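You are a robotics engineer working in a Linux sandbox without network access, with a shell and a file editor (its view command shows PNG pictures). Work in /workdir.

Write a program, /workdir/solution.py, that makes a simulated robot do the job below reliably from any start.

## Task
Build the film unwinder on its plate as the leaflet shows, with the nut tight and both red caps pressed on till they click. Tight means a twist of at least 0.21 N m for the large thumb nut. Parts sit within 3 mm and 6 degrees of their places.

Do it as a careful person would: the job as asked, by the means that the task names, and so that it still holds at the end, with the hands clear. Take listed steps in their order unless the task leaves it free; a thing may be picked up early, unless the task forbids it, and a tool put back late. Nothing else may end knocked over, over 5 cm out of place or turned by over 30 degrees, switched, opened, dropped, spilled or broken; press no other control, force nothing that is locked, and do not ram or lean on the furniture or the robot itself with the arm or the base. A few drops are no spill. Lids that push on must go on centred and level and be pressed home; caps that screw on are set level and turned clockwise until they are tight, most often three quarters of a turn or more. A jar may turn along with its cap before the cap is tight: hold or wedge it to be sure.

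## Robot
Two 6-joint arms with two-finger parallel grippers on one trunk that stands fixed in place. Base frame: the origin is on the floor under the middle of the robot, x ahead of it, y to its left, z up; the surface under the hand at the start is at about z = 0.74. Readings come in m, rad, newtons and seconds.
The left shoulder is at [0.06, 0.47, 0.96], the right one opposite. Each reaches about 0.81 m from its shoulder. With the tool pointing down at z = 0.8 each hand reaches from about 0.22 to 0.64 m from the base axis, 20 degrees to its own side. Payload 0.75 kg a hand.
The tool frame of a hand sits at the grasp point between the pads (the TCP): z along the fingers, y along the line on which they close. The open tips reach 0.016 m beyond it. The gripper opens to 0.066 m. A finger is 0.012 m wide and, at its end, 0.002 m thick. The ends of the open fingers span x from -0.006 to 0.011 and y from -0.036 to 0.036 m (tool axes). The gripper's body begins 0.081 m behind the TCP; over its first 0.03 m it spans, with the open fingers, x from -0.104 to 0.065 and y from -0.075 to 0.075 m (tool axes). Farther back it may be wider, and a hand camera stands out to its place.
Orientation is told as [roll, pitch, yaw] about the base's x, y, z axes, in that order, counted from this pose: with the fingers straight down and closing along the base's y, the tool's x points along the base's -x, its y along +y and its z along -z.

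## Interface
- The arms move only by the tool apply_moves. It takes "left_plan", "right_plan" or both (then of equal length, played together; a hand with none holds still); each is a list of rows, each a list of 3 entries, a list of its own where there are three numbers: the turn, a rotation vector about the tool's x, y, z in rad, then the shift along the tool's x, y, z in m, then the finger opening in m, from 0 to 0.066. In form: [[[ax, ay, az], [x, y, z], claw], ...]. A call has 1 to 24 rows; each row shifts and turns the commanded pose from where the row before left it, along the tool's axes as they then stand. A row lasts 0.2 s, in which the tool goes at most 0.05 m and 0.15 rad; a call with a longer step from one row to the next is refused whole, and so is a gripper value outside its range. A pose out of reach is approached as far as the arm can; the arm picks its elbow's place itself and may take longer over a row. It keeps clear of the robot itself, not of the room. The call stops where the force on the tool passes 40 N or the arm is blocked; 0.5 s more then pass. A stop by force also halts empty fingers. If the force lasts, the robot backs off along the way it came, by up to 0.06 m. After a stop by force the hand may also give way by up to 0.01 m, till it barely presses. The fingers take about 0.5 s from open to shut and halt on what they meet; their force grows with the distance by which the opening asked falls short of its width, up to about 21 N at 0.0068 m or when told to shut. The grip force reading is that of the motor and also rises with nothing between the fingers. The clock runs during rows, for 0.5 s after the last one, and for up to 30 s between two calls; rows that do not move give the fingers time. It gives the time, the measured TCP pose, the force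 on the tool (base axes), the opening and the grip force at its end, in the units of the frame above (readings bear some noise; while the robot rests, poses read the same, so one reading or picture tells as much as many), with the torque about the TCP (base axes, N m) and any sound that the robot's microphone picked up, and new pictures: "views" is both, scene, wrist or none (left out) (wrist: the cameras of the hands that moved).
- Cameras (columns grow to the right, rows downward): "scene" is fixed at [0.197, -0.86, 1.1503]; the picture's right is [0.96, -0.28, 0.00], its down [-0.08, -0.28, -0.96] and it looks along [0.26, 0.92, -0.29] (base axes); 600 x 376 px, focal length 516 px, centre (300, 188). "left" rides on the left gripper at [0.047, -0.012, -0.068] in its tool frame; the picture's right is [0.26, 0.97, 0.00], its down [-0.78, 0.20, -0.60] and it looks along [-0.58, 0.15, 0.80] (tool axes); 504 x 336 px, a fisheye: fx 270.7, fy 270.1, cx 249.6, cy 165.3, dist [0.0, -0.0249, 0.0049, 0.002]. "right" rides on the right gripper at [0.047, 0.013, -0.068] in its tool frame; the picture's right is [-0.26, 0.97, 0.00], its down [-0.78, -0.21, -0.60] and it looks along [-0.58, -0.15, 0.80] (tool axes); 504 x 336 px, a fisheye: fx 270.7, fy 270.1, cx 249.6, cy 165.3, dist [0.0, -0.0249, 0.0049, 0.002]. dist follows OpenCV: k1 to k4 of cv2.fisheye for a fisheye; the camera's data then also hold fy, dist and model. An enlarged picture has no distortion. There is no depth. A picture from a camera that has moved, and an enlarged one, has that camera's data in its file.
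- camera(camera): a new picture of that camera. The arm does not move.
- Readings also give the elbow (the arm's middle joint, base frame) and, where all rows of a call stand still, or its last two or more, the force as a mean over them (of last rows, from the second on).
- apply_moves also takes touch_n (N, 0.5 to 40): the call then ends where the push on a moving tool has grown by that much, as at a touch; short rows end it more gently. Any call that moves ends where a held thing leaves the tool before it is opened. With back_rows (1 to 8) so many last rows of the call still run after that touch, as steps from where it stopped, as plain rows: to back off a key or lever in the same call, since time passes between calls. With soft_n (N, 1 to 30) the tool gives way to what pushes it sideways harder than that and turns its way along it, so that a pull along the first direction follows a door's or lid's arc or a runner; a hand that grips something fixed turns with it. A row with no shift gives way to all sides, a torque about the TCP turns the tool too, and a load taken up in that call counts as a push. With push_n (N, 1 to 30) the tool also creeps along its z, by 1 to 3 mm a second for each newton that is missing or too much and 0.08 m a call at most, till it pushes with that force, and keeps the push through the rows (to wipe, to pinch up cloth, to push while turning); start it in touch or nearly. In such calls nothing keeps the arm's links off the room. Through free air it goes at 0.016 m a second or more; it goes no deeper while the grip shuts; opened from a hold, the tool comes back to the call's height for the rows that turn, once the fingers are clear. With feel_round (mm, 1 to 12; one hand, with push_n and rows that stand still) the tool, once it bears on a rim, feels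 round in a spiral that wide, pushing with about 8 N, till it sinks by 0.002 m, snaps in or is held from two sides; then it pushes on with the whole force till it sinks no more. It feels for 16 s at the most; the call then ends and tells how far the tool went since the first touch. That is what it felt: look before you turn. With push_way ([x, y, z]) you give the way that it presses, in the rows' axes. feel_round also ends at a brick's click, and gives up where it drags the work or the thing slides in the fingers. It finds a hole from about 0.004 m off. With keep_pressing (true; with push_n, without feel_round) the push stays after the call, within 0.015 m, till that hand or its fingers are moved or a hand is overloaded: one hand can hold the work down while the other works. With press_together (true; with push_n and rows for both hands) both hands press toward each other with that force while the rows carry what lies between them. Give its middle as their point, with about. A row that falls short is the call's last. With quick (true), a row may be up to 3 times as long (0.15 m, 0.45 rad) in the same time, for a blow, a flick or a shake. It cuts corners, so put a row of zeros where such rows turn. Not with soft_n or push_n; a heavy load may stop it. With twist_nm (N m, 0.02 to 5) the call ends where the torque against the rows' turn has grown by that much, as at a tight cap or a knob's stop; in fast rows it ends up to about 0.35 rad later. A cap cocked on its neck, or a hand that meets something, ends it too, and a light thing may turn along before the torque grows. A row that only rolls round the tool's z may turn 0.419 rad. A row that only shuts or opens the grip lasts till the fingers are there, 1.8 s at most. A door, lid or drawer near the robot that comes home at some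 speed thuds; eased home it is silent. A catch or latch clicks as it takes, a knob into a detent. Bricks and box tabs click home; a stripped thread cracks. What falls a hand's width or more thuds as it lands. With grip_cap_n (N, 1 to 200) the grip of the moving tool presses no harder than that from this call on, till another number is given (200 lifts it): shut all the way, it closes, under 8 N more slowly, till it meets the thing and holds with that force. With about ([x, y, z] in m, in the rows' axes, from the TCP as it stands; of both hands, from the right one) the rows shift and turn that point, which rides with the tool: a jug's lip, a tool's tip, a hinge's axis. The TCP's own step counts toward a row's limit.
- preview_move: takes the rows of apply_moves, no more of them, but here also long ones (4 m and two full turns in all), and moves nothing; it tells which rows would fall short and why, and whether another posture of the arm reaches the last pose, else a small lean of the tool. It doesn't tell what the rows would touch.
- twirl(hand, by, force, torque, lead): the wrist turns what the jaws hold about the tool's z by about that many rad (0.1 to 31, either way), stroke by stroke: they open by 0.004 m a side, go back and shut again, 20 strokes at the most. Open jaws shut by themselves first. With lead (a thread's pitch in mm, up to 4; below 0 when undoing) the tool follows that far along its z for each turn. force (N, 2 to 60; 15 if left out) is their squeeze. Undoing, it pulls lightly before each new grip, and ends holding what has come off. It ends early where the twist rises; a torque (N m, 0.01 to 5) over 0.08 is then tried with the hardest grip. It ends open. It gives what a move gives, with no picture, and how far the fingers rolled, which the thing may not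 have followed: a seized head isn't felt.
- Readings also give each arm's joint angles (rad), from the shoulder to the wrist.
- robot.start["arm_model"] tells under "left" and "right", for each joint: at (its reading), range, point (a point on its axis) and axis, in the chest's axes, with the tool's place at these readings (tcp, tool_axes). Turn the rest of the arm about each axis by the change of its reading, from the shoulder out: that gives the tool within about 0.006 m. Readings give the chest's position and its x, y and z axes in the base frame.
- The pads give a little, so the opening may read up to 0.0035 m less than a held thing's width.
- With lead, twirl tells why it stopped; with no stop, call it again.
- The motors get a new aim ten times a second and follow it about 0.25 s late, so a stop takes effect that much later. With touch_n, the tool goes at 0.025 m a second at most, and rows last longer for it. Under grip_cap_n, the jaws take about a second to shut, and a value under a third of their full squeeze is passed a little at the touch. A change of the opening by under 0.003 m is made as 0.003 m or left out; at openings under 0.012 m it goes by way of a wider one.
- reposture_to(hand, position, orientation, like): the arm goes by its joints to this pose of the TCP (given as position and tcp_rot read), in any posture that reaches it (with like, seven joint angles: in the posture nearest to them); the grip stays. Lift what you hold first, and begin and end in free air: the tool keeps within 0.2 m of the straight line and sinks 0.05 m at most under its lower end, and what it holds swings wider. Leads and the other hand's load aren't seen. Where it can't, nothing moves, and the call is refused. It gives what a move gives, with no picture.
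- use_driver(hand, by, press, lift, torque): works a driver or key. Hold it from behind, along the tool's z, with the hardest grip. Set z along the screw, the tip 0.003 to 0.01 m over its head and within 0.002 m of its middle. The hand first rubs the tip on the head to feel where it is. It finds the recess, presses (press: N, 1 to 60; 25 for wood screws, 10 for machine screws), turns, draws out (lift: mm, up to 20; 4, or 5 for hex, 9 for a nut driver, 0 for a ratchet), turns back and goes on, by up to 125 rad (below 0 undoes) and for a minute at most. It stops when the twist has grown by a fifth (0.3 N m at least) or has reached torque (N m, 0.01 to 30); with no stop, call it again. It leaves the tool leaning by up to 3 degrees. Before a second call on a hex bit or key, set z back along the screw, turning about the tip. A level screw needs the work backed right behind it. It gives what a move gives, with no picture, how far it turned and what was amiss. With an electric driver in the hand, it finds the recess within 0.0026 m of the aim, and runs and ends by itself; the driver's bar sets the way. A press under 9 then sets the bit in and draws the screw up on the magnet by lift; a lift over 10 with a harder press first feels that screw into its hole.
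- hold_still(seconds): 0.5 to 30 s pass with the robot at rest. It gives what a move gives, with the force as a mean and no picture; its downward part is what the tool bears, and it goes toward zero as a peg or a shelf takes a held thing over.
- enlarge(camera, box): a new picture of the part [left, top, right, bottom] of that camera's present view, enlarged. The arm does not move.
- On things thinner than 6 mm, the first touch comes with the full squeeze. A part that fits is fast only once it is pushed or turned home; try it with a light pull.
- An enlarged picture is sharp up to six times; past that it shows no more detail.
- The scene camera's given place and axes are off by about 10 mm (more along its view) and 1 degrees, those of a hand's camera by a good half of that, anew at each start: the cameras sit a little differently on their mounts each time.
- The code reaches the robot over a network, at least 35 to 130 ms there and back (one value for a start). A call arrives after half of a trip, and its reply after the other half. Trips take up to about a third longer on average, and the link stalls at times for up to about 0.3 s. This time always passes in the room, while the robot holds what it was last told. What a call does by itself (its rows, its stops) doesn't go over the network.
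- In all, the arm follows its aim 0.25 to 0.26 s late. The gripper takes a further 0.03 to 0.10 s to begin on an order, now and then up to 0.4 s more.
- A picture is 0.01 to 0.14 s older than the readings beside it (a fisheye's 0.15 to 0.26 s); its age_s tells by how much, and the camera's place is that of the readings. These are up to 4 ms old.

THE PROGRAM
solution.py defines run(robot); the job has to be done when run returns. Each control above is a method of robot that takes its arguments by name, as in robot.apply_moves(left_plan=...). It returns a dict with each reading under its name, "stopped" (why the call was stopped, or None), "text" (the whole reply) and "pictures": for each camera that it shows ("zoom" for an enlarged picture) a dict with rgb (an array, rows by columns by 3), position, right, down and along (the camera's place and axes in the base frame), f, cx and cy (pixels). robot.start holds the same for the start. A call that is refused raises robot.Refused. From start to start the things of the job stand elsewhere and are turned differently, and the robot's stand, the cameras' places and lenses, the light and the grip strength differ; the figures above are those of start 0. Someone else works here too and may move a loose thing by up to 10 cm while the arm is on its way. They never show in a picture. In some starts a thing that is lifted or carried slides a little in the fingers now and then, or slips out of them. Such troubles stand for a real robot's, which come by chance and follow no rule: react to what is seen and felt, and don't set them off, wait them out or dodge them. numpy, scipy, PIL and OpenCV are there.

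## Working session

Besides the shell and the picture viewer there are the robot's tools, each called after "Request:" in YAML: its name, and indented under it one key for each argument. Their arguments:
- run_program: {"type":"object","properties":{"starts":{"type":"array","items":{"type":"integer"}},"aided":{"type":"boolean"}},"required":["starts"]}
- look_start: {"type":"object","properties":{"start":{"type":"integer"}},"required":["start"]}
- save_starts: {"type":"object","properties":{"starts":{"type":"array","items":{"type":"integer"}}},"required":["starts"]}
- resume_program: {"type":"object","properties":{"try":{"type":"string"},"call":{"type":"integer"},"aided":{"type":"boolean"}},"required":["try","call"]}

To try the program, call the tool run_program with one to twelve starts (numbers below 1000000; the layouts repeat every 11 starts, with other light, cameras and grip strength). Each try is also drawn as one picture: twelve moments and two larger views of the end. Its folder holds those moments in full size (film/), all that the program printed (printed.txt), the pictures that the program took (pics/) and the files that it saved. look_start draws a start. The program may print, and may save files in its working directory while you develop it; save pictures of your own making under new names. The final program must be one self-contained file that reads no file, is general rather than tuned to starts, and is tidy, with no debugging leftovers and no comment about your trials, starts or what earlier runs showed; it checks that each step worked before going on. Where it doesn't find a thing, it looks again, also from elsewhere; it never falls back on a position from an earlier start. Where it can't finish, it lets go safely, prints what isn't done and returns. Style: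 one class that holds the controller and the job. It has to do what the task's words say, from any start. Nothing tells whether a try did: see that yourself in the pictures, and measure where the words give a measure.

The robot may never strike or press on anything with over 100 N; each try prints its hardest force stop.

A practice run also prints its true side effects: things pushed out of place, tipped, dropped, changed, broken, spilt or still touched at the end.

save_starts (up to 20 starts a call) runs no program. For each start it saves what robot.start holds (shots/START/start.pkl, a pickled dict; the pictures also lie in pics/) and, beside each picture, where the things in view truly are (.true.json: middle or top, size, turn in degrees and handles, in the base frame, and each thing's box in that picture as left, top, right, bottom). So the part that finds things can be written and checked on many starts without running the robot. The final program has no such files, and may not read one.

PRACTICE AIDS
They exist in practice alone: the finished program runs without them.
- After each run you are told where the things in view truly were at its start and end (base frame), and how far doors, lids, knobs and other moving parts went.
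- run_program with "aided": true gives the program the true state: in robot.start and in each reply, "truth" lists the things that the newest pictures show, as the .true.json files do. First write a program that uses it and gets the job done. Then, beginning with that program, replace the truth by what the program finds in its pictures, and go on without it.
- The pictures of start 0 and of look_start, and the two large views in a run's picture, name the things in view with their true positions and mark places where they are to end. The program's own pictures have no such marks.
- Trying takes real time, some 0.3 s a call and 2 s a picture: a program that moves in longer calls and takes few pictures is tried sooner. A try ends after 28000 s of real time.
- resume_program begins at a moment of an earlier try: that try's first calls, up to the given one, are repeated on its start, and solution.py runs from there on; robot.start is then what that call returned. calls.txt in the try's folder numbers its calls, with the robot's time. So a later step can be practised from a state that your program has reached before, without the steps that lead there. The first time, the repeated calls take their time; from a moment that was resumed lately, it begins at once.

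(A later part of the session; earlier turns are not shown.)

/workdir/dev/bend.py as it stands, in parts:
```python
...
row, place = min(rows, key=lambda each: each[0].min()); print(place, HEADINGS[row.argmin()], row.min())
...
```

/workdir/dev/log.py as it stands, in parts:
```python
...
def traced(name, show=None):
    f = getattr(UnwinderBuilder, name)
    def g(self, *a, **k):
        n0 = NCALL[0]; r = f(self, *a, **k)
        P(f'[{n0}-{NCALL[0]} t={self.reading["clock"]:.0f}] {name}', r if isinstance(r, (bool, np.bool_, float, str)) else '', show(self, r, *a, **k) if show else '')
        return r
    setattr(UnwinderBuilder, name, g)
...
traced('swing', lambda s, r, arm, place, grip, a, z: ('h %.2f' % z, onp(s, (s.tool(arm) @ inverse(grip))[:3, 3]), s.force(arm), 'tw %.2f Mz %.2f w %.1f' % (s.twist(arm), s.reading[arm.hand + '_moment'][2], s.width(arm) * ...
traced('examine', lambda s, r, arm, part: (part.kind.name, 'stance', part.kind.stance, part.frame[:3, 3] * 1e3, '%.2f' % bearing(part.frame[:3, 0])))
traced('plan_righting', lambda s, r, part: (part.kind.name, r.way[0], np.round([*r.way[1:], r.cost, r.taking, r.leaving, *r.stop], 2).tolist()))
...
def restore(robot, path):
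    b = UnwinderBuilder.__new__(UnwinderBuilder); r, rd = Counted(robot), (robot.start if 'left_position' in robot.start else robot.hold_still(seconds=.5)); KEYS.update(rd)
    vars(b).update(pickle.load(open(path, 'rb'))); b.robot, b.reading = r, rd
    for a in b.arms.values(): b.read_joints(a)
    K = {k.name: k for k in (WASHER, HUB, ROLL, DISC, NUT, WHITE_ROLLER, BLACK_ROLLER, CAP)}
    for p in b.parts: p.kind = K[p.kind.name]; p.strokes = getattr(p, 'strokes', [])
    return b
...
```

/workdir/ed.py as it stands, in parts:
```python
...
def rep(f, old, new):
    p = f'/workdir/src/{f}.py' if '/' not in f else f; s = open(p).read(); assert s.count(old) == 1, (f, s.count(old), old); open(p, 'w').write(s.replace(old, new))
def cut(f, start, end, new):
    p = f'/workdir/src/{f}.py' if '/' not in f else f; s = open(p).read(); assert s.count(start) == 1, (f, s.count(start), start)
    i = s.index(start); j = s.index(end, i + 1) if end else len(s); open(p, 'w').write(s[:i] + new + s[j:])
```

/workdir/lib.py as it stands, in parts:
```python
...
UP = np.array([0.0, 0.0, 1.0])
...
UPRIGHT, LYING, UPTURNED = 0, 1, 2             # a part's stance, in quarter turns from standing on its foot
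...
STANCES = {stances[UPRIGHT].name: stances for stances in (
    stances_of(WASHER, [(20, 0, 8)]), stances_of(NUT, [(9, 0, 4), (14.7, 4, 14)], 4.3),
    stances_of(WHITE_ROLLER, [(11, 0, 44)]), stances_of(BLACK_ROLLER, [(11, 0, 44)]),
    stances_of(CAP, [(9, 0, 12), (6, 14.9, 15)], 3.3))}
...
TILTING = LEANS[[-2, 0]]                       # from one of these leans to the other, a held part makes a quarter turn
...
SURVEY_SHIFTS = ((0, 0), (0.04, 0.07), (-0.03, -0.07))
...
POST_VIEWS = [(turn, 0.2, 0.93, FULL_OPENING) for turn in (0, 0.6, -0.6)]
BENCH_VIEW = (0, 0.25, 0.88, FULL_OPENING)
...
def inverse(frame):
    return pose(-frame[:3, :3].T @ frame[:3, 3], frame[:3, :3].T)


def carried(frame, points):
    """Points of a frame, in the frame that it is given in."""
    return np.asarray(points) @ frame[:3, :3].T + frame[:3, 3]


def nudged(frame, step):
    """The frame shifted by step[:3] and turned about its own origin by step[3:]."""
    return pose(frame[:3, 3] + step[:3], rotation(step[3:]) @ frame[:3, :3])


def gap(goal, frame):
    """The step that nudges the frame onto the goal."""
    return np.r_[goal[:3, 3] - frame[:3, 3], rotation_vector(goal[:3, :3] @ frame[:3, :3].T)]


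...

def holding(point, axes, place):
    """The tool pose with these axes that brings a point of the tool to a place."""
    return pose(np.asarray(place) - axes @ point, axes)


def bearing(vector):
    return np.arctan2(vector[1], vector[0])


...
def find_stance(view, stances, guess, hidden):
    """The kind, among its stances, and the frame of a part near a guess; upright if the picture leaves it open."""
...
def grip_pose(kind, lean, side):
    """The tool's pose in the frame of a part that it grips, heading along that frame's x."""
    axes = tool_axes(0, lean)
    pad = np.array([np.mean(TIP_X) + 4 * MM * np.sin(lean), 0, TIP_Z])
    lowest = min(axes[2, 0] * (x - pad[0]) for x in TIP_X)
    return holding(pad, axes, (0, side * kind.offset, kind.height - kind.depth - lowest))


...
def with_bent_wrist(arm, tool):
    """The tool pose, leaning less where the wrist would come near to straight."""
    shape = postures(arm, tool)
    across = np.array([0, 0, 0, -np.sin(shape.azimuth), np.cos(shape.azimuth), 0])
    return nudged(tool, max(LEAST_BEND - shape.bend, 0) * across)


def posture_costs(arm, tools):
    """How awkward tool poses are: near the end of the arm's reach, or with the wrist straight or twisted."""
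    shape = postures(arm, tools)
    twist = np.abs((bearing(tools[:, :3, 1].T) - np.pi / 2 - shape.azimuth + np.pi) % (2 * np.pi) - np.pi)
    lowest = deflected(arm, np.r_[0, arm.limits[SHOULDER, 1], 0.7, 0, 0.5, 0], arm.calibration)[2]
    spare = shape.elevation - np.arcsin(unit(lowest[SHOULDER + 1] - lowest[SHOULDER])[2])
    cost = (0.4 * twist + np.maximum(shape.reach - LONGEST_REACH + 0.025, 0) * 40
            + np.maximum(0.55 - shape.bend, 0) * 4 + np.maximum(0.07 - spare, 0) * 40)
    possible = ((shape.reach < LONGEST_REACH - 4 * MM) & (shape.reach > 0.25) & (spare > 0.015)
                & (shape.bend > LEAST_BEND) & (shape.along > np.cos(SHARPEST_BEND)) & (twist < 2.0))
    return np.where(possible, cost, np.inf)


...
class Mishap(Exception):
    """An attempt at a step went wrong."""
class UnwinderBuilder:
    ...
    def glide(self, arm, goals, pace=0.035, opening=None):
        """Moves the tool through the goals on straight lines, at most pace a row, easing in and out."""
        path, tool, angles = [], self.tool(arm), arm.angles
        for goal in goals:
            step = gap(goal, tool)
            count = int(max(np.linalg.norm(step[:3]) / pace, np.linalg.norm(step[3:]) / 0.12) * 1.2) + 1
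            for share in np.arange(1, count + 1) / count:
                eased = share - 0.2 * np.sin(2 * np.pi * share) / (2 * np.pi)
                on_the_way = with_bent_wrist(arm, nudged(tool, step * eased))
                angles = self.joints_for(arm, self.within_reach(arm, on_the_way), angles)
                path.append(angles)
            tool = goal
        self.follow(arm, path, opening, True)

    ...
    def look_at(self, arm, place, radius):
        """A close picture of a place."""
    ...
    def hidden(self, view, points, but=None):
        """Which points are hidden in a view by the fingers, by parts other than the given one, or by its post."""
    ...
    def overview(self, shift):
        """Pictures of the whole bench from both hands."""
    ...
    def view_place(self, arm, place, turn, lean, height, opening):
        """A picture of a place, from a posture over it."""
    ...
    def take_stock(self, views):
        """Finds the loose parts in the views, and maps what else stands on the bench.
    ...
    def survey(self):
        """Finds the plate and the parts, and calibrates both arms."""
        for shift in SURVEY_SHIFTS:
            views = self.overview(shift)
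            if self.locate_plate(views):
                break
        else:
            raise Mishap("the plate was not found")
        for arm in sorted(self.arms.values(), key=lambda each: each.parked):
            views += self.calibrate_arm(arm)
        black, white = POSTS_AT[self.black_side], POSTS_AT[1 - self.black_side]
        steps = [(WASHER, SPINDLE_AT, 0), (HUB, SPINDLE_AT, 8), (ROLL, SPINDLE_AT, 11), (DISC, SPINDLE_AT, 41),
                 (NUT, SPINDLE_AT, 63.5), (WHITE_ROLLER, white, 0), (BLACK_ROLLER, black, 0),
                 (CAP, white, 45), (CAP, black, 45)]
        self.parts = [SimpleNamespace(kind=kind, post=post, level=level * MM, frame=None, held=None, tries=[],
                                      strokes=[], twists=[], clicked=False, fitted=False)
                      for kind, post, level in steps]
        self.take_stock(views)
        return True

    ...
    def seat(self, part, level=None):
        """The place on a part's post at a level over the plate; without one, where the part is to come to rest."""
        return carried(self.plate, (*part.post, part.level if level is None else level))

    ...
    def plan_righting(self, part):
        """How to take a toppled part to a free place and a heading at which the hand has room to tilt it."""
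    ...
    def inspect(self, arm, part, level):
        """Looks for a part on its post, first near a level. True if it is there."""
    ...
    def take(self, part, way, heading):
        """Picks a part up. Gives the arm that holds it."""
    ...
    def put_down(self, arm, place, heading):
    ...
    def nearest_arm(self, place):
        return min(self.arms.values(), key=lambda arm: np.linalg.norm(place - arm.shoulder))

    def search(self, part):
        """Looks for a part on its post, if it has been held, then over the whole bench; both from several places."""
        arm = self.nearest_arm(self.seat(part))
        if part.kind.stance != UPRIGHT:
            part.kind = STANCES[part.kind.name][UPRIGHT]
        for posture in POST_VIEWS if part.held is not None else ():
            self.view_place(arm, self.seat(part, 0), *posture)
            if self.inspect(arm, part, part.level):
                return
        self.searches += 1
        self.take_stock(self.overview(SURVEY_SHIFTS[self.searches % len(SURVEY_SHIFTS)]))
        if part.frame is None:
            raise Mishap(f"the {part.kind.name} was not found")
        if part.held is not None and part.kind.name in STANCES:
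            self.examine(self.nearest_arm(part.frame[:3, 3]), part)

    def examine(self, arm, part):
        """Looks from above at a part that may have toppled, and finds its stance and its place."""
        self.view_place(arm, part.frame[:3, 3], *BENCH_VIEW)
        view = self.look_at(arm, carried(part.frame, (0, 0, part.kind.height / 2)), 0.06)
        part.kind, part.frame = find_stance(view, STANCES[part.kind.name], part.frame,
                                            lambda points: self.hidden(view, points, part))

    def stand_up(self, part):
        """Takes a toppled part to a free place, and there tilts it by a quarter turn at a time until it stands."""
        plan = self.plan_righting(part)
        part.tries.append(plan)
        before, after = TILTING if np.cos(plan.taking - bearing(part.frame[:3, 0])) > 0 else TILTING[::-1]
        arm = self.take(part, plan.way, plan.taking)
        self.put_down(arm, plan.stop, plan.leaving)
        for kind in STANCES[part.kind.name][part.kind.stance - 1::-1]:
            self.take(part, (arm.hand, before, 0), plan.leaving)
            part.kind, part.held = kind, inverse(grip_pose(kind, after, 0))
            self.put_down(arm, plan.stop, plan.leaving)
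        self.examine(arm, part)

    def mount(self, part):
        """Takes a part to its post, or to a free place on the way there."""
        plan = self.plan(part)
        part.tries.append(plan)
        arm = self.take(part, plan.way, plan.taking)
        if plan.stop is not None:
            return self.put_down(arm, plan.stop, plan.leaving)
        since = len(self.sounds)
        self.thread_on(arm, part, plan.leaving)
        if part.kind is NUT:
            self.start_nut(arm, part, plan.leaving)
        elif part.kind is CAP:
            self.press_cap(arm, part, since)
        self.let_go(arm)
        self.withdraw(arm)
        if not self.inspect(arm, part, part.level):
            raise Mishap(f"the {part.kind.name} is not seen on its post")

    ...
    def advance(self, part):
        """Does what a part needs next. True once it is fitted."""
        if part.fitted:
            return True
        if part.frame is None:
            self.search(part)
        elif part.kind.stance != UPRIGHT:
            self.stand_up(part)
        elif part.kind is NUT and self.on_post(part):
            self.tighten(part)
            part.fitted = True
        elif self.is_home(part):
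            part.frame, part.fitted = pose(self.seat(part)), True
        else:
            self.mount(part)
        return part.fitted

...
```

```bash
cd /workdir && python3 - <<'E'
from ed import *
rep('src/b_geom.py', '''def holding(point''', '''def heading_of(tools):
    return np.arctan2(-tools[..., 0, 1], tools[..., 1, 1])


def holding(point''')
rep('src/f_ctrl.py', '''        """Moves the tool through the goals on straight lines, at most pace a row, easing in and out."""
''', '''        """Moves the tool through the goals on straight lines, at most pace a row, easing in and out.

        The hand never turns by way of the backward heading, which would wind the wrist up.
        """
''')
rep('src/f_ctrl.py', '''            step = gap(goal, tool)
            count = int(max(np.linalg.norm(step[:3]) / pace, np.linalg.norm(step[3:]) / 0.12) * 1.2) + 1
''', '''            turn = np.r_[0, 0, 0, (heading_of(goal) - heading_of(tool)) * UP]
            step = gap(nudged(goal, -turn), tool)
            count = int(max(np.linalg.norm(step[:3]) / pace, np.linalg.norm((step + turn)[3:]) / 0.12) * 1.2) + 1
''')
rep('src/f_ctrl.py', 'with_bent_wrist(arm, nudged(tool, step * eased))', 'with_bent_wrist(arm, nudged(nudged(tool, step * eased), turn * eased))')
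rep('src/e_plan.py', '''    twist = np.abs((bearing(tools[:, :3, 1].T) - np.pi / 2 - shape.azimuth + np.pi) % (2 * np.pi) - np.pi)
''', '''    twist = np.abs(heading_of(tools) - shape.azimuth)
''')
rep('src/g_job.py', 'clicked=False, fitted=False)', 'fallen=False, clicked=False, fitted=False)')
cut('src/i_fast.py', '    def search(self, part):', '    def mount(self, part):', '''    def search(self, part):
        """Looks for a part on its post, if it has been held, then over the whole bench; both from several places."""
        arm = self.nearest_arm(self.seat(part))
        if part.fallen:
            part.kind, part.fallen = STANCES[part.kind.name][UPRIGHT], False
        for posture in POST_VIEWS if part.held is not None else ():
            self.view_place(arm, self.seat(part, 0), *posture)
            if self.inspect(arm, part, part.level):
                return
        self.searches += 1
        self.take_stock(self.overview(SURVEY_SHIFTS[self.searches % len(SURVEY_SHIFTS)]))
        if part.frame is None:
            raise Mishap(f"the {part.kind.name} was not found")
        part.fallen = part.held is not None and part.kind.name in STANCES

    def examine(self, part):
        """Looks from above at a part that has fallen, and finds its stance and its place."""
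        arm = self.nearest_arm(part.frame[:3, 3])
        self.view_place(arm, part.frame[:3, 3], *BENCH_VIEW)
        view = self.look_at(arm, carried(part.frame, (0, 0, part.kind.height / 2)), 0.06)
        part.kind, part.frame = find_stance(view, STANCES[part.kind.name], part.frame,
                                            lambda points: self.hidden(view, points, part))
        part.fallen = part.kind.stance != UPRIGHT

    def stand_up(self, part):
        """Takes a toppled part to a free place, and there tilts it by a quarter turn at a time until it stands."""
        plan = self.plan_righting(part)
        part.tries.append(plan)
        before, after = TILTING if np.cos(plan.taking - bearing(part.frame[:3, 0])) > 0 else TILTING[::-1]
        arm = self.take(part, plan.way, plan.taking)
        self.put_down(arm, plan.stop, plan.leaving)
        for kind in STANCES[part.kind.name][part.kind.stance - 1::-1]:
            self.take(part, (arm.hand, before, 0), plan.leaving)
            part.kind, part.held = kind, inverse(grip_pose(kind, after, 0))
            self.put_down(arm, plan.stop, plan.leaving)

''')
rep('src/i_fast.py', '''        elif part.kind.stance != UPRIGHT:
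            self.stand_up(part)
''', '''        elif part.fallen:
            self.examine(part)
            if part.fallen:
                self.stand_up(part)
''')
rep('dev/log.py', "traced('examine', lambda s, r, arm, part:", "traced('examine', lambda s, r, part:")
rep('dev/log.py', "p.strokes = getattr(p, 'strokes', [])", "p.strokes = getattr(p, 'strokes', []); p.fallen = getattr(p, 'fallen', False)")
E
cat ed.py; sed -n '/def search/,/def mount/p' src/i_fast.py | tail -5; ./make.sh log fall; awk 'length>120' lib.py; python3 dev/bend.py; cat dev/q.py
```

```text
"""Helper for edits: rep(file, old, new) insists on exactly one match; cut(file, start, end, new) replaces a span."""
def rep(f, old, new):
    p = f'/workdir/src/{f}.py' if '/' not in f else f; s = open(p).read(); assert s.count(old) == 1, (f, s.count(old), old); open(p, 'w').write(s.replace(old, new))
def cut(f, start, end, new):
    p = f'/workdir/src/{f}.py' if '/' not in f else f; s = open(p).read(); assert s.count(start) == 1, (f, s.count(start), start)
    i = s.index(start); j = s.index(end, i + 1) if end else len(s); open(p, 'w').write(s[:i] + new + s[j:])
            self.take(part, (arm.hand, before, 0), plan.leaving)
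            part.kind, part.held = kind, inverse(grip_pose(kind, after, 0))
            self.put_down(arm, plan.stop, plan.leaving)

    def mount(self, part):
namespace(way=('left', np.float64(0.899999999999999), 0), cost=np.float64(12.04577509395812), taking=np.float64(-1.3322676295501878e-15), leaving=np.float64(-2.4), stop=array([ 0.31, -0.04,  0.74]))
[0.39 0.02 0.74] 0.4499999999999984 2.7251317736417944
-1.3322676295501878e-15 [ 0.31 -0.04  0.74] -2.4 least q5 0.25 max step 0.47
-1.3322676295501878e-15 [0.39 0.02 0.74] 0.4499999999999984 least q5 0.85 max step 0.10
-1.2 [ 0.31 -0.04  0.74] -2.4 least q5 0.74 max step 0.07
-1.2 [0.39 0.02 0.74] 0.4499999999999984 least q5 0.24 max step 0.69
0.0 [ 0.31 -0.04  0.74] -2.4 least q5 0.25 max step 0.47
0.0 [0.39 0.02 0.74] 0.4499999999999984 least q5 0.85 max step 0.10
import sys, pickle; sys.path.insert(0, '/workdir')
from lib import *
np.set_printoptions(linewidth=200, suppress=True, precision=3)
K = {k.name: k for k in (WASHER, HUB, ROLL, DISC, NUT, WHITE_ROLLER, BLACK_ROLLER, CAP)}
def load(path):
    b = UnwinderBuilder.__new__(UnwinderBuilder); vars(b).update(pickle.load(open('/workdir/runs/' + path, 'rb')))
    for p in b.parts: p.kind = K[p.kind.name]
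    return b
```

```bash
cd /workdir && time python3 dev/plans.py '052_*' > v/plans_new.txt; cat v/plans_new.txt | cut -c1-400; for d in runs/052_*; do echo -n "${d#*start}: "; grep "] plan " $d/log.txt | sed -E "s/.*plan +\('([a-z ]+)', '(.).*\[([^]]*)\], (.*)\)/\1 \2 \3 \4/" | awk -F'[ ,]+' '{ if ($6>1.5) printf "%s %s l%s h%s/%s c%s | ", $2,$3,$4,$7,$8,$6}'; echo; done
```

```text
96001: 
96002: 
96003: 
96004: 
96005: 
96006: 
96007: 
96008: 
96009: 
96010: 
96011: 
96001: 
96002: 
96003: 
96004: 
96005: 
96006: 
96007: 
96008: 
96009: 
96010: 
96011: 
real	0m0.208s
user	0m0.234s
sys	0m0.066s
grep: runs/052_start96001/log.txt: No such file or directory
grep: runs/052_start96002/log.txt: No such file or directory
grep: runs/052_start96003/log.txt: No such file or directory
grep: runs/052_start96004/log.txt: No such file or directory
grep: runs/052_start96005/log.txt: No such file or directory
grep: runs/052_start96006/log.txt: No such file or directory
grep: runs/052_start96007/log.txt: No such file or directory
grep: runs/052_start96008/log.txt: No such file or directory
grep: runs/052_start96009/log.txt: No such file or directory
grep: runs/052_start96010/log.txt: No such file or directory
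grep: runs/052_start96011/log.txt: No such file or directory
```

```bash
cd /workdir && ls runs/*/log.txt | cut -d_ -f1 | uniq -c | tail -14; R=$(ls runs/*/log.txt | cut -d_ -f1 | uniq -c | awk '$1>=10{r=$2} END{print r}' | cut -d/ -f2); echo $R; time python3 dev/plans.py "${R}_*" > v/plans_new.txt; cat v/plans_new.txt | cut -c1-500; cp lib.py /tmp/lib_new.py; cat bak/src_044/*.py > lib.py; python3 dev/plans.py "${R}_*" > v/plans_old.txt; cp /tmp/lib_new.py lib.py; echo ---; diff v/plans_old.txt v/plans_new.txt | cut -c1-500
```

```text
     12 runs/029
     12 runs/032
      2 runs/035
      2 runs/040
      3 runs/041
      1 runs/043
      1 runs/046
      2 runs/049
      1 runs/050
      1 runs/051
      2 runs/053
      1 runs/054
      1 runs/055
      3 runs/056
032
2001: washer@654,-144 r l0.52 h0.90/0.15 c2.6 | nut@476,12 r l0.37 h0.60/1.20 c1.7
2002: washer@632,-164 r l0.45 h-0.00/0.15 c2.1 | cap@612,-54 r l0.67 h1.05/-0.60 c3.6
2003: roller@586,-138 r l0.52 h-0.30/0.75 c1.6 | cap@442,-52 r l0.52 h-0.15/0.75 c1.6 | cap@634,83 l l0.82 h-1.20/-0.00 c7.5
2004: disc@516,65 l l0.60 h0.15/-0.90 c2.0 | cap@622,-188 r l0.30 h0.15/0.60 c1.6
2005: washer@612,-66 r l0.52 h0.60/0.15 c2.3 | cap@512,136 l l0.07 h-0.00/-1.05 c4.8 RELAY 3s | cap@556,143 l l0.67 h0.45/-1.05 c3.0
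2006: washer@216,-134 r l-0.38 h0.60/2.10 c2.1
2007: washer@540,35 l l0.52 h-0.75/-0.90 c2.2 | nut@588,-60 r l0.45 h0.60/1.20 c2.5
2008: roller@560,4 r l0.60 h0.75/1.65 c2.1
2009: nut@632,105 l l0.67 h-1.20/0.45 c5.2 | roller@568,-122 r l0.52 h-0.30/0.75 c1.8 | cap@408,-62 r l0.52 h-0.15/0.75 c1.9
2010: roller@526,27 r l0.60 h0.60/-0.45 c2.1 | cap@604,-90 r l0.45 h0.75/-0.00 c1.6 | cap@610,59 l l0.90 h-0.00/-1.05 c8.2
2011: nut@528,159 l l0.60 h0.45/-0.30 c2.8 | roller@492,89 r l0.67 h0.90/-0.45 c2.9 | cap@444,128 r l0.67 h1.05/1.50 c3.9
2012: washer@654,-146 r l0.52 h0.90/-0.00 c2.6 | nut@476,12 r l0.37 h0.60/1.20 c1.7
---
1,3c1,3
< 2001: washer@654,-144 r l0.53 h0.90/0.15 c2.6 | nut@476,12 r l0.38 h0.60/1.20 c1.7
< 2002: washer@632,-164 r l0.45 h-0.00/0.15 c2.1 | cap@612,-54 r l0.68 h1.05/-0.60 c3.6
< 2003: roller@586,-138 r l0.53 h-0.30/0.75 c1.6 | cap@442,-52 r l0.53 h-0.15/0.75 c1.6 | cap@634,83 l l0.83 h-1.20/-0.00 c7.5
---
> 2001: washer@654,-144 r l0.52 h0.90/0.15 c2.6 | nut@476,12 r l0.37 h0.60/1.20 c1.7
> 2002: washer@632,-164 r l0.45 h-0.00/0.15 c2.1 | cap@612,-54 r l0.67 h1.05/-0.60 c3.6
> 2003: roller@586,-138 r l0.52 h-0.30/0.75 c1.6 | cap@442,-52 r l0.52 h-0.15/0.75 c1.6 | cap@634,83 l l0.82 h-1.20/-0.00 c7.5
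5,7c5,7
< 2005: washer@612,-66 r l0.53 h0.60/0.15 c2.3 | cap@512,136 l l0.08 h-0.00/-1.05 c4.8 RELAY 3s | cap@556,143 l l0.68 h0.45/-1.05 c3.0
< 2006: washer@216,-134 r l-0.30 h0.15/2.10 c2.2
< 2007: washer@540,35 l l0.53 h-0.75/-0.90 c2.2 | nut@588,-60 r l0.45 h0.60/1.20 c2.5
---
> 2005: washer@612,-66 r l0.52 h0.60/0.15 c2.3 | cap@512,136 l l0.07 h-0.00/-1.05 c4.8 RELAY 3s | cap@556,143 l l0.67 h0.45/-1.05 c3.0
> 2006: washer@216,-134 r l-0.38 h0.60/2.10 c2.1
> 2007: washer@540,35 l l0.52 h-0.75/-0.90 c2.2 | nut@588,-60 r l0.45 h0.60/1.20 c2.5
9c9
< 2009: nut@632,105 l l0.68 h-1.20/0.45 c5.2 | roller@568,-122 r l0.53 h-0.30/0.75 c1.8 | cap@408,-62 r l0.53 h-0.15/0.75 c1.9
---
> 2009: nut@632,105 l l0.67 h-1.20/0.45 c5.2 | roller@568,-122 r l0.52 h-0.30/0.75 c1.8 | cap@408,-62 r l0.52 h-0.15/0.75 c1.9
11,12c11,12
< 2011: nut@528,159 l l0.60 h0.45/-0.30 c2.8 | roller@492,89 r l0.68 h0.90/-0.45 c2.9 | cap@444,128 r l0.68 h1.05/1.50 c3.9
< 2012: washer@654,-146 r l0.53 h0.90/-0.00 c2.6 | nut@476,12 r l0.38 h0.60/1.20 c1.7
---
> 2011: nut@528,159 l l0.60 h0.45/-0.30 c2.8 | roller@492,89 r l0.67 h0.90/-0.45 c2.9 | cap@444,128 r l0.67 h1.05/1.50 c3.9
> 2012: washer@654,-146 r l0.52 h0.90/-0.00 c2.6 | nut@476,12 r l0.37 h0.60/1.20 c1.7
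real	0m17.101s
user	0m33.256s
sys	0m0.348s
```

Request:
run_program:
  starts: [96003,96002,96008,96010]

```text
start 96003: the program ran to its end; ended at 1304 s after 1153 calls; force stops 0; side effects: none; picture: runs/057_start96003/film.png
truly, at the start (base frame, m): brake washer middle [0.445, -0.154, 0.744], turned -165.0 degrees; roll hub middle [0.335, -0.287, 0.756], turned 96.0 degrees; guard film roll middle [0.314, 0.02, 0.755], turned -119.0 degrees; clamp disc middle [0.333, -0.137, 0.747], turned 108.0 degrees; black guide roller middle [0.562, 0.002, 0.762], turned 99.0 degrees; white guide roller middle [0.442, -0.335, 0.762], turned 60.0 degrees; large thumb nut middle [0.649, -0.236, 0.747], turned 131.0 degrees; red end cap middle [0.434, -0.232, 0.747], turned -77.0 degrees; red end cap middle [0.62, -0.18, 0.747], turned 100.0 degrees; yellow lead middle [0.376, 0.129, 0.743]; blue lead middle [0.376, 0.217, 0.743]; red tape gun middle [0.459, -0.471, 0.769], turned 10.0 degrees; yellow plug middle [0.501, 0.107, 0.746], turned 90.0 degrees; yellow plug middle [0.501, 0.151, 0.746], turned 90.0 degrees; blue plug middle [0.501, 0.195, 0.746], turned 90.0 degrees; red lead middle [0.376, 0.305, 0.743]
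truly, at the end (base frame, m): roll hub middle [0.53, -0.12, 0.772], turned 98.0 degrees; guard film roll middle [0.53, -0.12, 0.774], turned -139.0 degrees; clamp disc middle [0.53, -0.12, 0.796], turned -150.0 degrees; black guide roller middle [0.497, -0.216, 0.77], turned 117.0 degrees; white guide roller middle [0.563, -0.217, 0.77], turned 77.0 degrees; large thumb nut middle [0.53, -0.12, 0.81], turned -16.0 degrees; red end cap middle [0.563, -0.217, 0.801], turned 85.0 degrees; red end cap middle [0.497, -0.217, 0.801], turned 38.0 degrees; red lead middle [0.376, 0.305, 0.743]; blue lead middle [0.376, 0.217, 0.743]; red tape gun middle [0.459, -0.471, 0.769], turned 10.0 degrees; red plug middle [0.501, 0.327, 0.746], turned 90.0 degrees; white plug middle [0.501, 0.371, 0.746], turned 90.0 degrees; red plug middle [0.501, 0.283, 0.746], turned 90.0 degrees; yellow lead middle [0.376, 0.129, 0.743]; blue plug middle [0.501, 0.239, 0.746], turned 90.0 degrees
truly, parts that move: brown carton left bottom flap turns from 90 (shut) to 0 (open) degrees: 0 at the start, 0 to 0 on the way, 0 at the end; brown carton left wall turns from 90 (shut) to 0 (open) degrees: 2 at the start, 2 to 2 on the way, 2 at the end; brown carton left top flap turns from 90 (shut) to 0 (open) degrees: 0 at the start, 0 to 0 on the way, 0 at the end
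68 DROP brake washer [ 446.4 -153.1]
69 Mishap: the brake washer is not held.
280 Mishap: the clamp disc is not where it was seen.
362 DROP thumb nut [ 644.1 -234.2]
363 Mishap: the thumb nut is not held.
718 DROP white roller [ 445.3 -326.6]
719 Mishap: the white roller is not held.
840 DROP black roller [552.6   2.8]
841 Mishap: the black roller is not held.
952 DROP red cap [ 430.  -226.1]
953 Mishap: the red cap is not held.
1060 DROP red cap [ 612.6 -168.6]
1061 Mishap: the red cap is not held.
1150 The film unwinder is built.

start 96002: the program ran to its end; ended at 425 s after 366 calls; force stops 0; side effects: none; picture: runs/057_start96002/film.png
truly, at the start (base frame, m): brake washer middle [0.537, 0.033, 0.744], turned -77.0 degrees; roll hub middle [0.281, -0.255, 0.756], turned 80.0 degrees; guard film roll middle [0.323, 0.079, 0.755], turned -94.0 degrees; clamp disc middle [0.278, -0.118, 0.747], turned -156.0 degrees; black guide roller middle [0.321, -0.008, 0.762], turned 78.0 degrees; white guide roller middle [0.484, -0.299, 0.762], turned 29.0 degrees; large thumb nut middle [0.583, -0.062, 0.747], turned -56.0 degrees; red end cap middle [0.394, -0.083, 0.747], turned 139.0 degrees; red end cap middle [0.409, -0.269, 0.747], turned -51.0 degrees; red tape gun middle [0.409, -0.421, 0.769], turned 10.0 degrees; yellow lead middle [0.326, 0.179, 0.743]; yellow plug middle [0.451, 0.157, 0.746], turned 90.0 degrees; blue lead middle [0.326, 0.267, 0.743]; yellow plug middle [0.451, 0.201, 0.746], turned 90.0 degrees; blue plug middle [0.451, 0.245, 0.746], turned 90.0 degrees; blue plug middle [0.451, 0.289, 0.746], turned 90.0 degrees
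truly, at the end (base frame, m): brake washer middle [0.508, 0.001, 0.749], turned 31.0 degrees; roll hub middle [0.281, -0.255, 0.756], turned 80.0 degrees; guard film roll middle [0.323, 0.079, 0.755], turned -94.0 degrees; clamp disc middle [0.278, -0.118, 0.747], turned -156.0 degrees; black guide roller middle [0.321, -0.008, 0.762], turned 78.0 degrees; white guide roller middle [0.484, -0.299, 0.762], turned 29.0 degrees; large thumb nut middle [0.583, -0.062, 0.747], turned -56.0 degrees; red end cap middle [0.394, -0.083, 0.747], turned 139.0 degrees; red end cap middle [0.409, -0.269, 0.747], turned -51.0 degrees; red lead middle [0.326, 0.355, 0.743]; blue lead middle [0.326, 0.267, 0.743]; red tape gun middle [0.409, -0.421, 0.769], turned 10.0 degrees; red plug middle [0.451, 0.333, 0.746], turned 90.0 degrees; yellow lead middle [0.326, 0.179, 0.743]; red plug middle [0.451, 0.377, 0.746], turned 90.0 degrees; blue plug middle [0.451, 0.289, 0.746], turned 90.0 degrees
truly, parts that move: brown carton left bottom flap turns from 90 (shut) to 0 (open) degrees: 0 at the start, 0 to 0 on the way, 0 at the end; brown carton left top flap turns from 90 (shut) to 0 (open) degrees: 0 at the start, 0 to 0 on the way, 0 at the end; brown carton left wall turns from 90 (shut) to 0 (open) degrees: 2 at the start, 2 to 2 on the way, 2 at the end; brown carton front top flap turns from 90 (shut) to 0 (open) degrees: 0 at the start, 0 to 0 on the way, 0 at the end; brown carton back top flap turns from 90 (shut) to 0 (open) degrees: 0 at the start, 0 to 0 on the way, 0 at the end; brown carton back wall turns from 90 (shut) to 0 (open) degrees: 178 at the start, 178 to 178 on the way, 178 at the end; brown carton front bottom flap turns from 90 (shut) to 0 (open) degrees: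 0 at the start, 0 to 0 on the way, 0 at the end
68 DROP brake washer [535.7  36.5]
69 Mishap: the brake washer is not held.
109 Mishap: the brake washer is not where it was seen.
160 Mishap: the brake washer is not held.
210 Mishap: the brake washer is not held.
248 Mishap: the brake washer is not where it was seen.
287 Mishap: the brake washer is not where it was seen.
326 Mishap: the brake washer is not where it was seen.
363 Mishap: the brake washer is not where it was seen.
363 Giving up: the brake washer is not where it was seen. Not fitted: brake washer, roll hub, film roll, clamp disc, thumb nut, white roller, black roller, red cap, red cap.

start 96008: the program ran to its end; ended at 781 s after 689 calls; force stops 0; side effects: none; picture: runs/057_start96008/film.png
truly, at the start (base frame, m): brake washer middle [0.625, -0.157, 0.744], turned 161.0 degrees; roll hub middle [0.28, -0.224, 0.756], turned -105.0 degrees; guard film roll middle [0.322, 0.089, 0.755], turned -88.0 degrees; clamp disc middle [0.248, -0.064, 0.747], turned -46.0 degrees; black guide roller middle [0.474, -0.236, 0.762], turned -136.0 degrees; white guide roller middle [0.625, -0.223, 0.762], turned -103.0 degrees; large thumb nut middle [0.367, -0.096, 0.747], turned 87.0 degrees; red end cap middle [0.524, -0.284, 0.747], turned -118.0 degrees; red end cap middle [0.606, -0.048, 0.747], turned -147.0 degrees; yellow lead middle [0.326, 0.179, 0.743]; yellow plug middle [0.451, 0.157, 0.746], turned 90.0 degrees; yellow plug middle [0.451, 0.201, 0.746], turned 90.0 degrees; blue lead middle [0.326, 0.267, 0.743]; blue plug middle [0.451, 0.245, 0.746], turned 90.0 degrees; blue plug middle [0.451, 0.289, 0.746], turned 90.0 degrees; red plug middle [0.451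, 0.333, 0.746], turned 90.0 degrees
truly, at the end (base frame, m): roll hub middle [0.48, -0.07, 0.772], turned -118.0 degrees; guard film roll middle [0.48, -0.07, 0.774], turned -95.0 degrees; clamp disc middle [0.481, -0.07, 0.796], turned -72.0 degrees; black guide roller middle [0.474, -0.236, 0.762], turned -136.0 degrees; white guide roller middle [0.651, -0.268, 0.751], turned -161.0 degrees; large thumb nut middle [0.48, -0.07, 0.81], turned 173.0 degrees; red end cap middle [0.524, -0.284, 0.747], turned -118.0 degrees; red end cap middle [0.606, -0.048, 0.747], turned -147.0 degrees; red lead middle [0.326, 0.355, 0.743]; blue lead middle [0.326, 0.267, 0.743]; yellow lead middle [0.326, 0.179, 0.743]; red tape gun middle [0.409, -0.421, 0.769], turned 10.0 degrees; red plug middle [0.451, 0.377, 0.746], turned 90.0 degrees; white plug middle [0.451, 0.421, 0.746], turned 90.0 degrees; red plug middle [0.451, 0.333, 0.746], turned 90.0 degrees; blue plug middle [0.451, 0.289, 0.746], turned 90.0 degrees
truly, parts that move: brown carton left bottom flap turns from 90 (shut) to 0 (open) degrees: 0 at the start, 0 to 0 on the way, 0 at the end; brown carton left wall turns from 90 (shut) to 0 (open) degrees: 2 at the start, 2 to 2 on the way, 2 at the end; brown carton left top flap turns from 90 (shut) to 0 (open) degrees: 0 at the start, 0 to 0 on the way, 0 at the end
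70 DROP brake washer [ 627.7 -165.5]
71 Mishap: the brake washer is not held.
334 DROP thumb nut [373.1 -92.4]
335 Mishap: the thumb nut is not held.
601 DROP white roller [ 630.  -231.3]
602 Mishap: the white roller is not held.
640 Mishap: the white roller is not where it was seen.
672 Mishap: the left arm stopped: out of reach.
674 Mishap: the left arm stopped: out of reach.
677 Mishap: the left arm stopped: out of reach.
679 Mishap: the left arm stopped: out of reach.
680 Mishap: a call was refused: it found no way there; nothing moved.
681 Mishap: a call was refused: it found no way there; nothing moved.
681 Giving up: a call was refused: it found no way there; nothing moved. Not fitted: white roller, black roller, red cap, red cap.
682 Mishap: a call was refused: it found no way there; nothing moved.
683 Mishap: a call was refused: it found no way there; nothing moved.
684 Mishap: a call was refused: it found no way there; nothing moved.
685 Mishap: a call was refused: it found no way there; nothing moved.
686 Mishap: a call was refused: it found no way there; nothing moved.
687 Mishap: a call was refused: it found no way there; nothing moved.
688 Mishap: a call was refused: it found no way there; nothing moved.
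689 Mishap: a call was refused: it found no way there; nothing moved.
689 The hands could not be parked: a call was refused: it found no way there; nothing moved.

start 96010: the program ran to its end; ended at 1482 s after 1363 calls; force stops 0; side effects: none; picture: runs/057_start96010/film.png
truly, at the start (base frame, m): brake washer middle [0.302, -0.053, 0.744], turned 84.0 degrees; roll hub middle [0.318, -0.261, 0.756], turned -88.0 degrees; guard film roll middle [0.334, 0.071, 0.755], turned -61.0 degrees; clamp disc middle [0.507, 0.069, 0.747], turned -151.0 degrees; black guide roller middle [0.344, -0.154, 0.762], turned -97.0 degrees; white guide roller middle [0.369, -0.097, 0.762], turned -70.0 degrees; large thumb nut middle [0.514, -0.272, 0.747], turned 14.0 degrees; red end cap middle [0.616, -0.184, 0.747], turned 154.0 degrees; red end cap middle [0.587, -0.117, 0.747], turned 85.0 degrees; yellow lead middle [0.326, 0.179, 0.743]; yellow plug middle [0.451, 0.157, 0.746], turned 90.0 degrees; yellow plug middle [0.451, 0.201, 0.746], turned 90.0 degrees; blue plug middle [0.451, 0.245, 0.746], turned 90.0 degrees; blue lead middle [0.326, 0.267, 0.743]; blue plug middle [0.451, 0.289, 0.746], turned 90.0 degrees; red plug middle [0.451, 0.333, 0.746], turned 90.0 degrees
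truly, at the end (base frame, m): brake washer middle [0.48, -0.069, 0.752], turned 86.0 degrees; roll hub middle [0.48, -0.07, 0.772], turned -78.0 degrees; guard film roll middle [0.48, -0.069, 0.774], turned -85.0 degrees; clamp disc middle [0.481, -0.07, 0.796], turned 148.0 degrees; black guide roller middle [0.447, -0.167, 0.77], turned 5.0 degrees; white guide roller middle [0.513, -0.167, 0.77], turned -40.0 degrees; large thumb nut middle [0.48, -0.07, 0.81], turned 126.0 degrees; red end cap middle [0.447, -0.167, 0.801], turned -151.0 degrees; red end cap middle [0.513, -0.167, 0.801], turned 23.0 degrees; red lead middle [0.326, 0.355, 0.743]; blue lead middle [0.326, 0.267, 0.743]; red tape gun middle [0.409, -0.421, 0.769], turned 10.0 degrees; yellow lead middle [0.326, 0.179, 0.743]; red plug middle [0.451, 0.333, 0.746], turned 90.0 degrees; red plug middle [0.451, 0.377, 0.746], turned 90.0 degrees; blue plug middle [0.451, 0.289, 0.746], turned 90.0 degrees
truly, parts that move: brown carton left bottom flap turns from 90 (shut) to 0 (open) degrees: 0 at the start, 0 to 0 on the way, 0 at the end; brown carton left wall turns from 90 (shut) to 0 (open) degrees: 2 at the start, 2 to 2 on the way, 2 at the end; brown carton left top flap turns from 90 (shut) to 0 (open) degrees: 0 at the start, 0 to 0 on the way, 0 at the end
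68 DROP brake washer [311.8 -53. ]
69 Mishap: the brake washer is not held.
403 DROP thumb nut [ 519.2 -275.3]
404 Mishap: the thumb nut is not held.
481 Mishap: the thumb nut is not held.
826 DROP white roller [378.2 -93.4]
827 Mishap: the white roller is not held.
1010 DROP black roller [ 351.6 -153.1]
1011 Mishap: the black roller is not held.
1123 DROP red cap [ 617.7 -191.4]
1124 Mishap: the red cap is not held.
1223 DROP red cap [ 626.2 -194.6]
1224 Mishap: the red cap is not held.
1360 The film unwinder is built.
```

```bash
cd /workdir && grep -n "ADVANCE 640" runs/057_start96008/log.txt; awk '/ADVANCE 60[0-9]/{f=1} f' runs/057_start96008/log.txt | grep -v "    fit\|plate " | cut -c1-330 | head -60
```

```text
ADVANCE 604 white roller
      g 605 r to [ 485.1 -207.   930. ] miss [-1.9  2.1 -8.2 -7.7 17.4  9.1] lead [  3.3 -35.6  20.1  -3.8  -9.9   1.8] q3 1.47 F [9.7 6.6 1. ] edges [-53.1  -5.6]
[607-609 t=701] inspect False ('white roller', None)
      g 610 r to [ 511.5 -218.7  930. ] miss [ 0.7 -0.2 -2.9  1.   5.1  4.6] lead [ 0.9  2.   3.  -3.3 -1.9 -6.2] q3 1.32 F [-9.7 -4.7 -1.3] edges [-53.1  -5.6]
[612-614 t=706] inspect False ('white roller', None)
      g 615 r to [ 470.  -182.4  930. ] miss [-0.9  1.  -3.9 -2.5  4.6 -6.3] lead [ 10.6   1.3   4.3 -12.6  -2.3  13.6] q3 1.41 F [-6.7 -6.  -1.7] edges [-53.1  -5.6]
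[617-619 t=712] inspect False ('white roller', None)
      g 620 r to [ 300. -200. 1040.] miss [ -0.7   0.9 -12.1 -23.9  25.8   5.5] lead [  5.1 -27.5  21.5   1.3  -1.6   1.2] q3 1.62 F [5.3 5.4 1.8] edges [-53.1  -5.6]
      g 623 r to [ 440. -200. 1040.] miss [ 1.9  3.1 -5.2 -7.3  1.7  2.3] lead [ 4.9 10.8 -1.1 -9.2 -5.8 -1.8] q3 1.23 F [-7.6 -5.7 -5.3] edges [-53.1  -5.6]
      g 626 l to [ 300.  100. 1040.] miss [ 1.2 -0.1 -2.6  4.1 17.5 -2.4] lead [  0.6  15.9 -22.7   3.5  15.7   3.2] q3 1.27 F [-6.5  9.6 -5.6] edges [-33.9   4. ]
      g 629 l to [ 440.  100. 1040.] miss [ 2.1  1.1 -3.7  1.6 -1.1 -3.5] lead [-8.   2.5  9.5 -1.7 -8.1 -8.9] q3 0.70 F [-13.2  13.3  -7.7] edges [-33.9   4. ]
[631-631 t=723] take_stock  [('brake washer', [485, -73, 749]), ('roll hub', [485, -73, 756]), ('film roll', [485, -73, 759]), ('clamp disc', [485, -73, 789]), ('thumb nut', [487, -74, 804]), ('white roller', [464, 410, 740]), ('black roller', [476, -238, 740]), ('red cap', [528, -288, 740]), ('red cap', [610, -52, 740])]
[604-631 t=723] search  
ADVANCE 631 white roller
      g 632 r to [ 270. -350. 1000.] miss [  0.2   2.3  -7.6 -25.5  35.1  -1.3] lead [ 16.5 -13.9   8.5  -8.5   1.9  14.4] q3 2.16 F [5.6 4.2 2.4] edges [-53.1  -5.6]
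      g 633 l to [428.1 427.8 880. ] miss [ 4.5  0.   2.7 11.6 -1.5  4.3] lead [  2.2  10.5   1.7 -20.9  -2.1  17.9] q3 2.16 F [ 2.2 -1.2  3.8] edges [-33.9   4. ]
[631-637 t=733] examine  ('white roller', 'stance', 0, array([442., 416., 740.]), '0.00')
ADVANCE 637 white roller
[637-637 t=733] plan  ('white roller', 'left', [0.07, 0.0, 4.59, -0.15, -1.05], array([0.3, 0. , 0.7]))
      g 638 l to [436.5 416.8 870. ] miss [ 2.6  1.4 -2.5  7.4  7.9 -1.9] lead [  6.   20.  -24.9 -21.8  13.9  14.1] q3 1.99 F [-8.3  1.4 -0.8] edges [-33.9   9.6]
>>> 640 Mishap: the white roller is not where it was seen.
      g 641 l to [434.5 415.2 890. ] miss [ 4.  -0.2 -4.   6.9  2.8  2.1] lead [  6.7 -13.6 -19.3 -18.4   2.6  17.2] q3 1.97 F [-2.1 -0.7 -5.7] edges [-33.9   9.6]
[640-641 t=738] recover  
ADVANCE 641 white roller
      g 642 l to [430.5 415.4 930. ] miss [ 2.6  0.3 -2.6  8.7  4.5  3.1] lead [  6.8 -19.6 -15.5 -19.7   3.2  17.9] q3 1.92 F [-1.2 -0.6 -6. ] edges [-33.9   9.6]
      g 643 l to [ 270.  350. 1000.] miss [ -0.6  -2.1 -10.5  16.4  33.4  -7.8] lead [10.7  0.2  9.5 -7.7 -1.2  6.5] q3 2.13 F [ 7.1 -4.2  3. ] edges [-33.9   9.6]
      g 644 r to [ 485.1 -207.   930. ] miss [-1.3 -1.6 -9.1 -4.9 13.2  5.1] lead [ 5.2  5.1  3.5 -4.8 -6.7 -1.9] q3 1.45 F [-7.3 -6.2 -1.7] edges [-53.1  -5.6]
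[646-648 t=745] inspect False ('white roller', None)
      g 649 r to [ 511.5 -218.8  930. ] miss [ 0.4  0.8 -1.6 -5.4  2.3  4.3] lead [ 2.   1.7  0.6 -9.  -1.  -2.1] q3 1.33 F [-10.1  -3.5  -1.6] edges [-53.1  -5.6]
[651-653 t=750] inspect False ('white roller', None)
      g 654 r to [ 470.  -182.4  930. ] miss [-0.3  0.8 -3.6 -2.5  8.5 -3.5] lead [  7.8   4.1   2.3 -10.2  -3.6   8.2] q3 1.42 F [-7.9 -7.2 -2.6] edges [-53.1  -5.6]
[656-658 t=756] inspect False ('white roller', None)
      g 659 r to [ 340. -130. 1040.] miss [ -3.    4.1 -10.  -17.4  22.9   6.6] lead [ 12.2 -29.    2.7   0.5   1.2   9.4] q3 1.27 F [ 1.1 -0.3 -4.5] edges [-53.1  -5.6]
      g 662 r to [ 480. -130. 1040.] miss [ -0.3   1.1  -3.5 -10.6   2.1   5.9] lead [  4.    3.    0.5 -11.1   1.9  -0.8] q3 0.61 F [-12.5 -11.   -7.5] edges [-53.1  -5.6]
      g 665 l to [ 340.  170. 1040.] miss [-1.1 -3.4  0.   8.9  8.   2.7] lead [ 11.8  23.8 -24.1  -2.4  10.4  14.2] q3 1.43 F [-7.3  7.3 -5.3] edges [-33.9   9.6]
      g 668 l to [ 480.  170. 1040.] miss [  0.8  -3.6  -1.7   0.9 -11.1  -4.8] lead [  7.3  13.6  -6.1 -14.   -6.2   5.2] q3 0.87 F [-12.7   9.8  -7.7] edges [-33.9   9.6]
[670-670 t=767] take_stock  [('brake washer', [485, -73, 749]), ('roll hub', [485, -73, 756]), ('film roll', [485, -73, 759]), ('clamp disc', [485, -73, 789]), ('thumb nut', [487, -74, 804]), ('white roller', [184, 344, 740]), ('black roller', [476, -238, 740]), ('red cap', [528, -288, 740]), ('red cap', [610, -52, 740])]
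[641-670 t=767] search  
ADVANCE 670 white roller
      g 671 r to [ 270. -350. 1000.] miss [  1.9   0.2  -9.1 -21.7  34.7   5.8] lead [  2.  -12.9  16.5  -7.5   0.3  -6.7] q3 2.15 F [5.7 3.6 0.6] edges [-53.1  -5.6]
   !! 672 apply_moves {'left hand out of reach, approached as far as the arm can': "row 15 (row 15: the arm would meet the robot's body; short by 0.004 m and 0.0 rad)"} None
>>> 672 Mishap: the left arm stopped: out of reach.
[672-673 t=776] recover  
ADVANCE 673 white roller
   !! 674 apply_moves {'left hand out of reach, approached as far as the arm can': "row 1 (row 1: the arm would meet the robot's body; short by 0.011 m and 0.052 rad)"} None
>>> 674 Mishap: the left arm stopped: out of reach.
      g 675 l to [172.4 374.7 890. ] miss [ 1.5 -3.5  1.5  4.8  9.7 -0.7] lead [ 16.3  -6.5 -20.4  -5.3   1.6  20.2] q3 2.85 F [ 2.6 -0.5 -6.2] edges [-24.3   9.6]
[674-676 t=778] recover  
ADVANCE 676 white roller
   !! 677 apply_moves {'left hand out of reach, approached as far as the arm can': "row 1 (row 1: the arm would meet the robot's body; short by 0.012 m and 0.052 rad)"} None
>>> 677 Mishap: the left arm stopped: out of reach.
[677-678 t=780] recover  
ADVANCE 678 white roller
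   !! 679 apply_moves {'left hand out of reach, approached as far as the arm can': "row 1 (row 1: the arm would meet the robot's body; short by 0.011 m and 0.052 rad)"} None
>>> 679 Mishap: the left arm stopped: out of reach.
>>> 680 Mishap: a call was refused: it found no way there; nothing moved.
>>> 681 Mishap: a call was refused: it found no way there; nothing moved.
>>> 681 Giving up: a call was refused: it found no way there; nothing moved. Not fitted: white roller, black roller, red cap, red cap.
>>> 682 Mishap: a call was refused: it found no way there; nothing moved.
>>> 683 Mishap: a call was refused: it found no way there; nothing moved.
```

```bash
cd /workdir && grep -n "ADVANCE\|>>>\|examine\|plan\|grip" runs/057_start96002/log.txt | cut -c1-200 | tail -50; cat dev/grid.py; ls runs/057_start96002/pics | tail -50 | tr '\n' ' '
```

```text
34:ADVANCE 48 brake washer
35:[48-48 t=52] plan  ('brake washer', 'left', [0.52, 0.0, 2.2, -0.75, -0.9], None)
56:[65-66 t=78] grip  width 38.6 force 30.5
59:>>> 68 DROP brake washer [535.7  36.5]
60:>>> 69 Mishap: the brake washer is not held.
64:ADVANCE 71 brake washer
145:ADVANCE 100 brake washer
150:[100-106 t=127] examine  ('brake washer', 'stance', 0, array([ 456., -540.,  740.]), '0.00')
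151:ADVANCE 106 brake washer
152:[106-106 t=127] plan  ('brake washer', 'right', [0.67, 0.0, 11.79, 1.05, -0.3], None)
158:>>> 109 Mishap: the brake washer is not where it was seen.
161:ADVANCE 110 brake washer
240:ADVANCE 137 brake washer
245:[137-143 t=173] examine  ('brake washer', 'stance', 1, array([506.2,  -7.8, 740. ]), '-2.19')
246:[143-143 t=173] plan_righting  ('brake washer', 'right', [0.37, 0.0, 6.05, 0.9, 2.25, 0.35, -0.18, 0.74])
265:>>> 160 Mishap: the brake washer is not held.
269:ADVANCE 162 brake washer
348:ADVANCE 189 brake washer
353:[189-195 t=229] examine  ('brake washer', 'stance', 1, array([506.9,  -5.4, 740. ]), '-2.24')
354:[195-195 t=229] plan_righting  ('brake washer', 'right', [0.37, 0.0, 7.64, 0.9, 2.25, 0.35, -0.18, 0.74])
374:>>> 210 Mishap: the brake washer is not held.
378:ADVANCE 212 brake washer
457:ADVANCE 239 brake washer
462:[239-245 t=282] examine  ('brake washer', 'stance', 0, array([512.,   2., 740.]), '0.00')
463:ADVANCE 245 brake washer
464:[245-245 t=282] plan  ('brake washer', 'left', [0.6, 0.0, 4.33, -1.5, -1.2], None)
470:>>> 248 Mishap: the brake washer is not where it was seen.
473:ADVANCE 249 brake washer
554:ADVANCE 278 brake washer
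559:[278-284 t=327] examine  ('brake washer', 'stance', 0, array([512.,   2., 740.]), '0.00')
560:ADVANCE 284 brake washer
561:[284-284 t=327] plan  ('brake washer', 'left', [0.6, 0.0, 6.25, -1.5, -0.45], None)
567:>>> 287 Mishap: the brake washer is not where it was seen.
570:ADVANCE 288 brake washer
651:ADVANCE 317 brake washer
656:[317-323 t=373] examine  ('brake washer', 'stance', 0, array([ 460., -542.,  740.]), '0.00')
657:ADVANCE 323 brake washer
658:[323-323 t=373] plan  ('brake washer', 'right', [-0.23, 0.0, 177.05, 0.6, -1.2], None)
662:>>> 326 Mishap: the brake washer is not where it was seen.
665:ADVANCE 327 brake washer
744:ADVANCE 354 brake washer
749:[354-360 t=416] examine  ('brake washer', 'stance', 0, array([ 556., -454.,  740.]), '0.00')
750:ADVANCE 360 brake washer
751:[360-360 t=416] plan  ('brake washer', 'right', [-0.45, 0.0, 31.28, 0.3, -1.05], None)
755:>>> 363 Mishap: the brake washer is not where it was seen.
756:>>> 363 Giving up: the brake washer is not where it was seen. Not fitted: brake washer, roll hub, film roll, clamp disc, thumb nut, white roller, black roller, red cap, red cap.
import sys, cv2, numpy as np
ims = []
for a in sys.argv[2:]:
    run, n = a.split(':'); im = cv2.imread(f'/workdir/runs/{run}/pics/{int(n):03d}_zoom.png'); s = 380 / max(im.shape[:2])
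    im = cv2.resize(im, None, fx=s, fy=s, interpolation=cv2.INTER_AREA); o = np.zeros((380, 380, 3), np.uint8); o[:im.shape[0], :im.shape[1]] = im[:380, :380]
    cv2.putText(o, run[-5:] + ':' + n, (5, 18), 0, .6, (0, 255, 255), 2); ims.append(o)
while len(ims) % 4: ims.append(np.zeros_like(ims[0]))
cv2.imwrite(sys.argv[1], np.vstack([np.hstack(ims[i:i + 4]) for i in range(0, len(ims), 4)]))
330_zoom.json 330_zoom.png 334_zoom.json 334_zoom.png 336_zoom.json 336_zoom.png 339_zoom.json 339_zoom.png 341_zoom.json 341_zoom.png 344_zoom.json 344_zoom.png 347_zoom.json 347_zoom.png 350_zoom.json 350_zoom.png 354_zoom.json 354_zoom.png 358_zoom.json 358_zoom.png 360_zoom.json 360_zoom.png 363_zoom.json 363_zoom.png 368_zoom.json 368_zoom.png 370_zoom.json 370_zoom.png 373_zoom.json 373_zoom.png 375_zoom.json 375_zoom.png 378_zoom.json 378_zoom.png 380_zoom.json 380_zoom.png 383_zoom.json 383_zoom.png 386_zoom.json 386_zoom.png 390_zoom.json 390_zoom.png 393_zoom.json 393_zoom.png 397_zoom.json 397_zoom.png 399_zoom.json 399_zoom.png 402_zoom.json 402_zoom.png 
```

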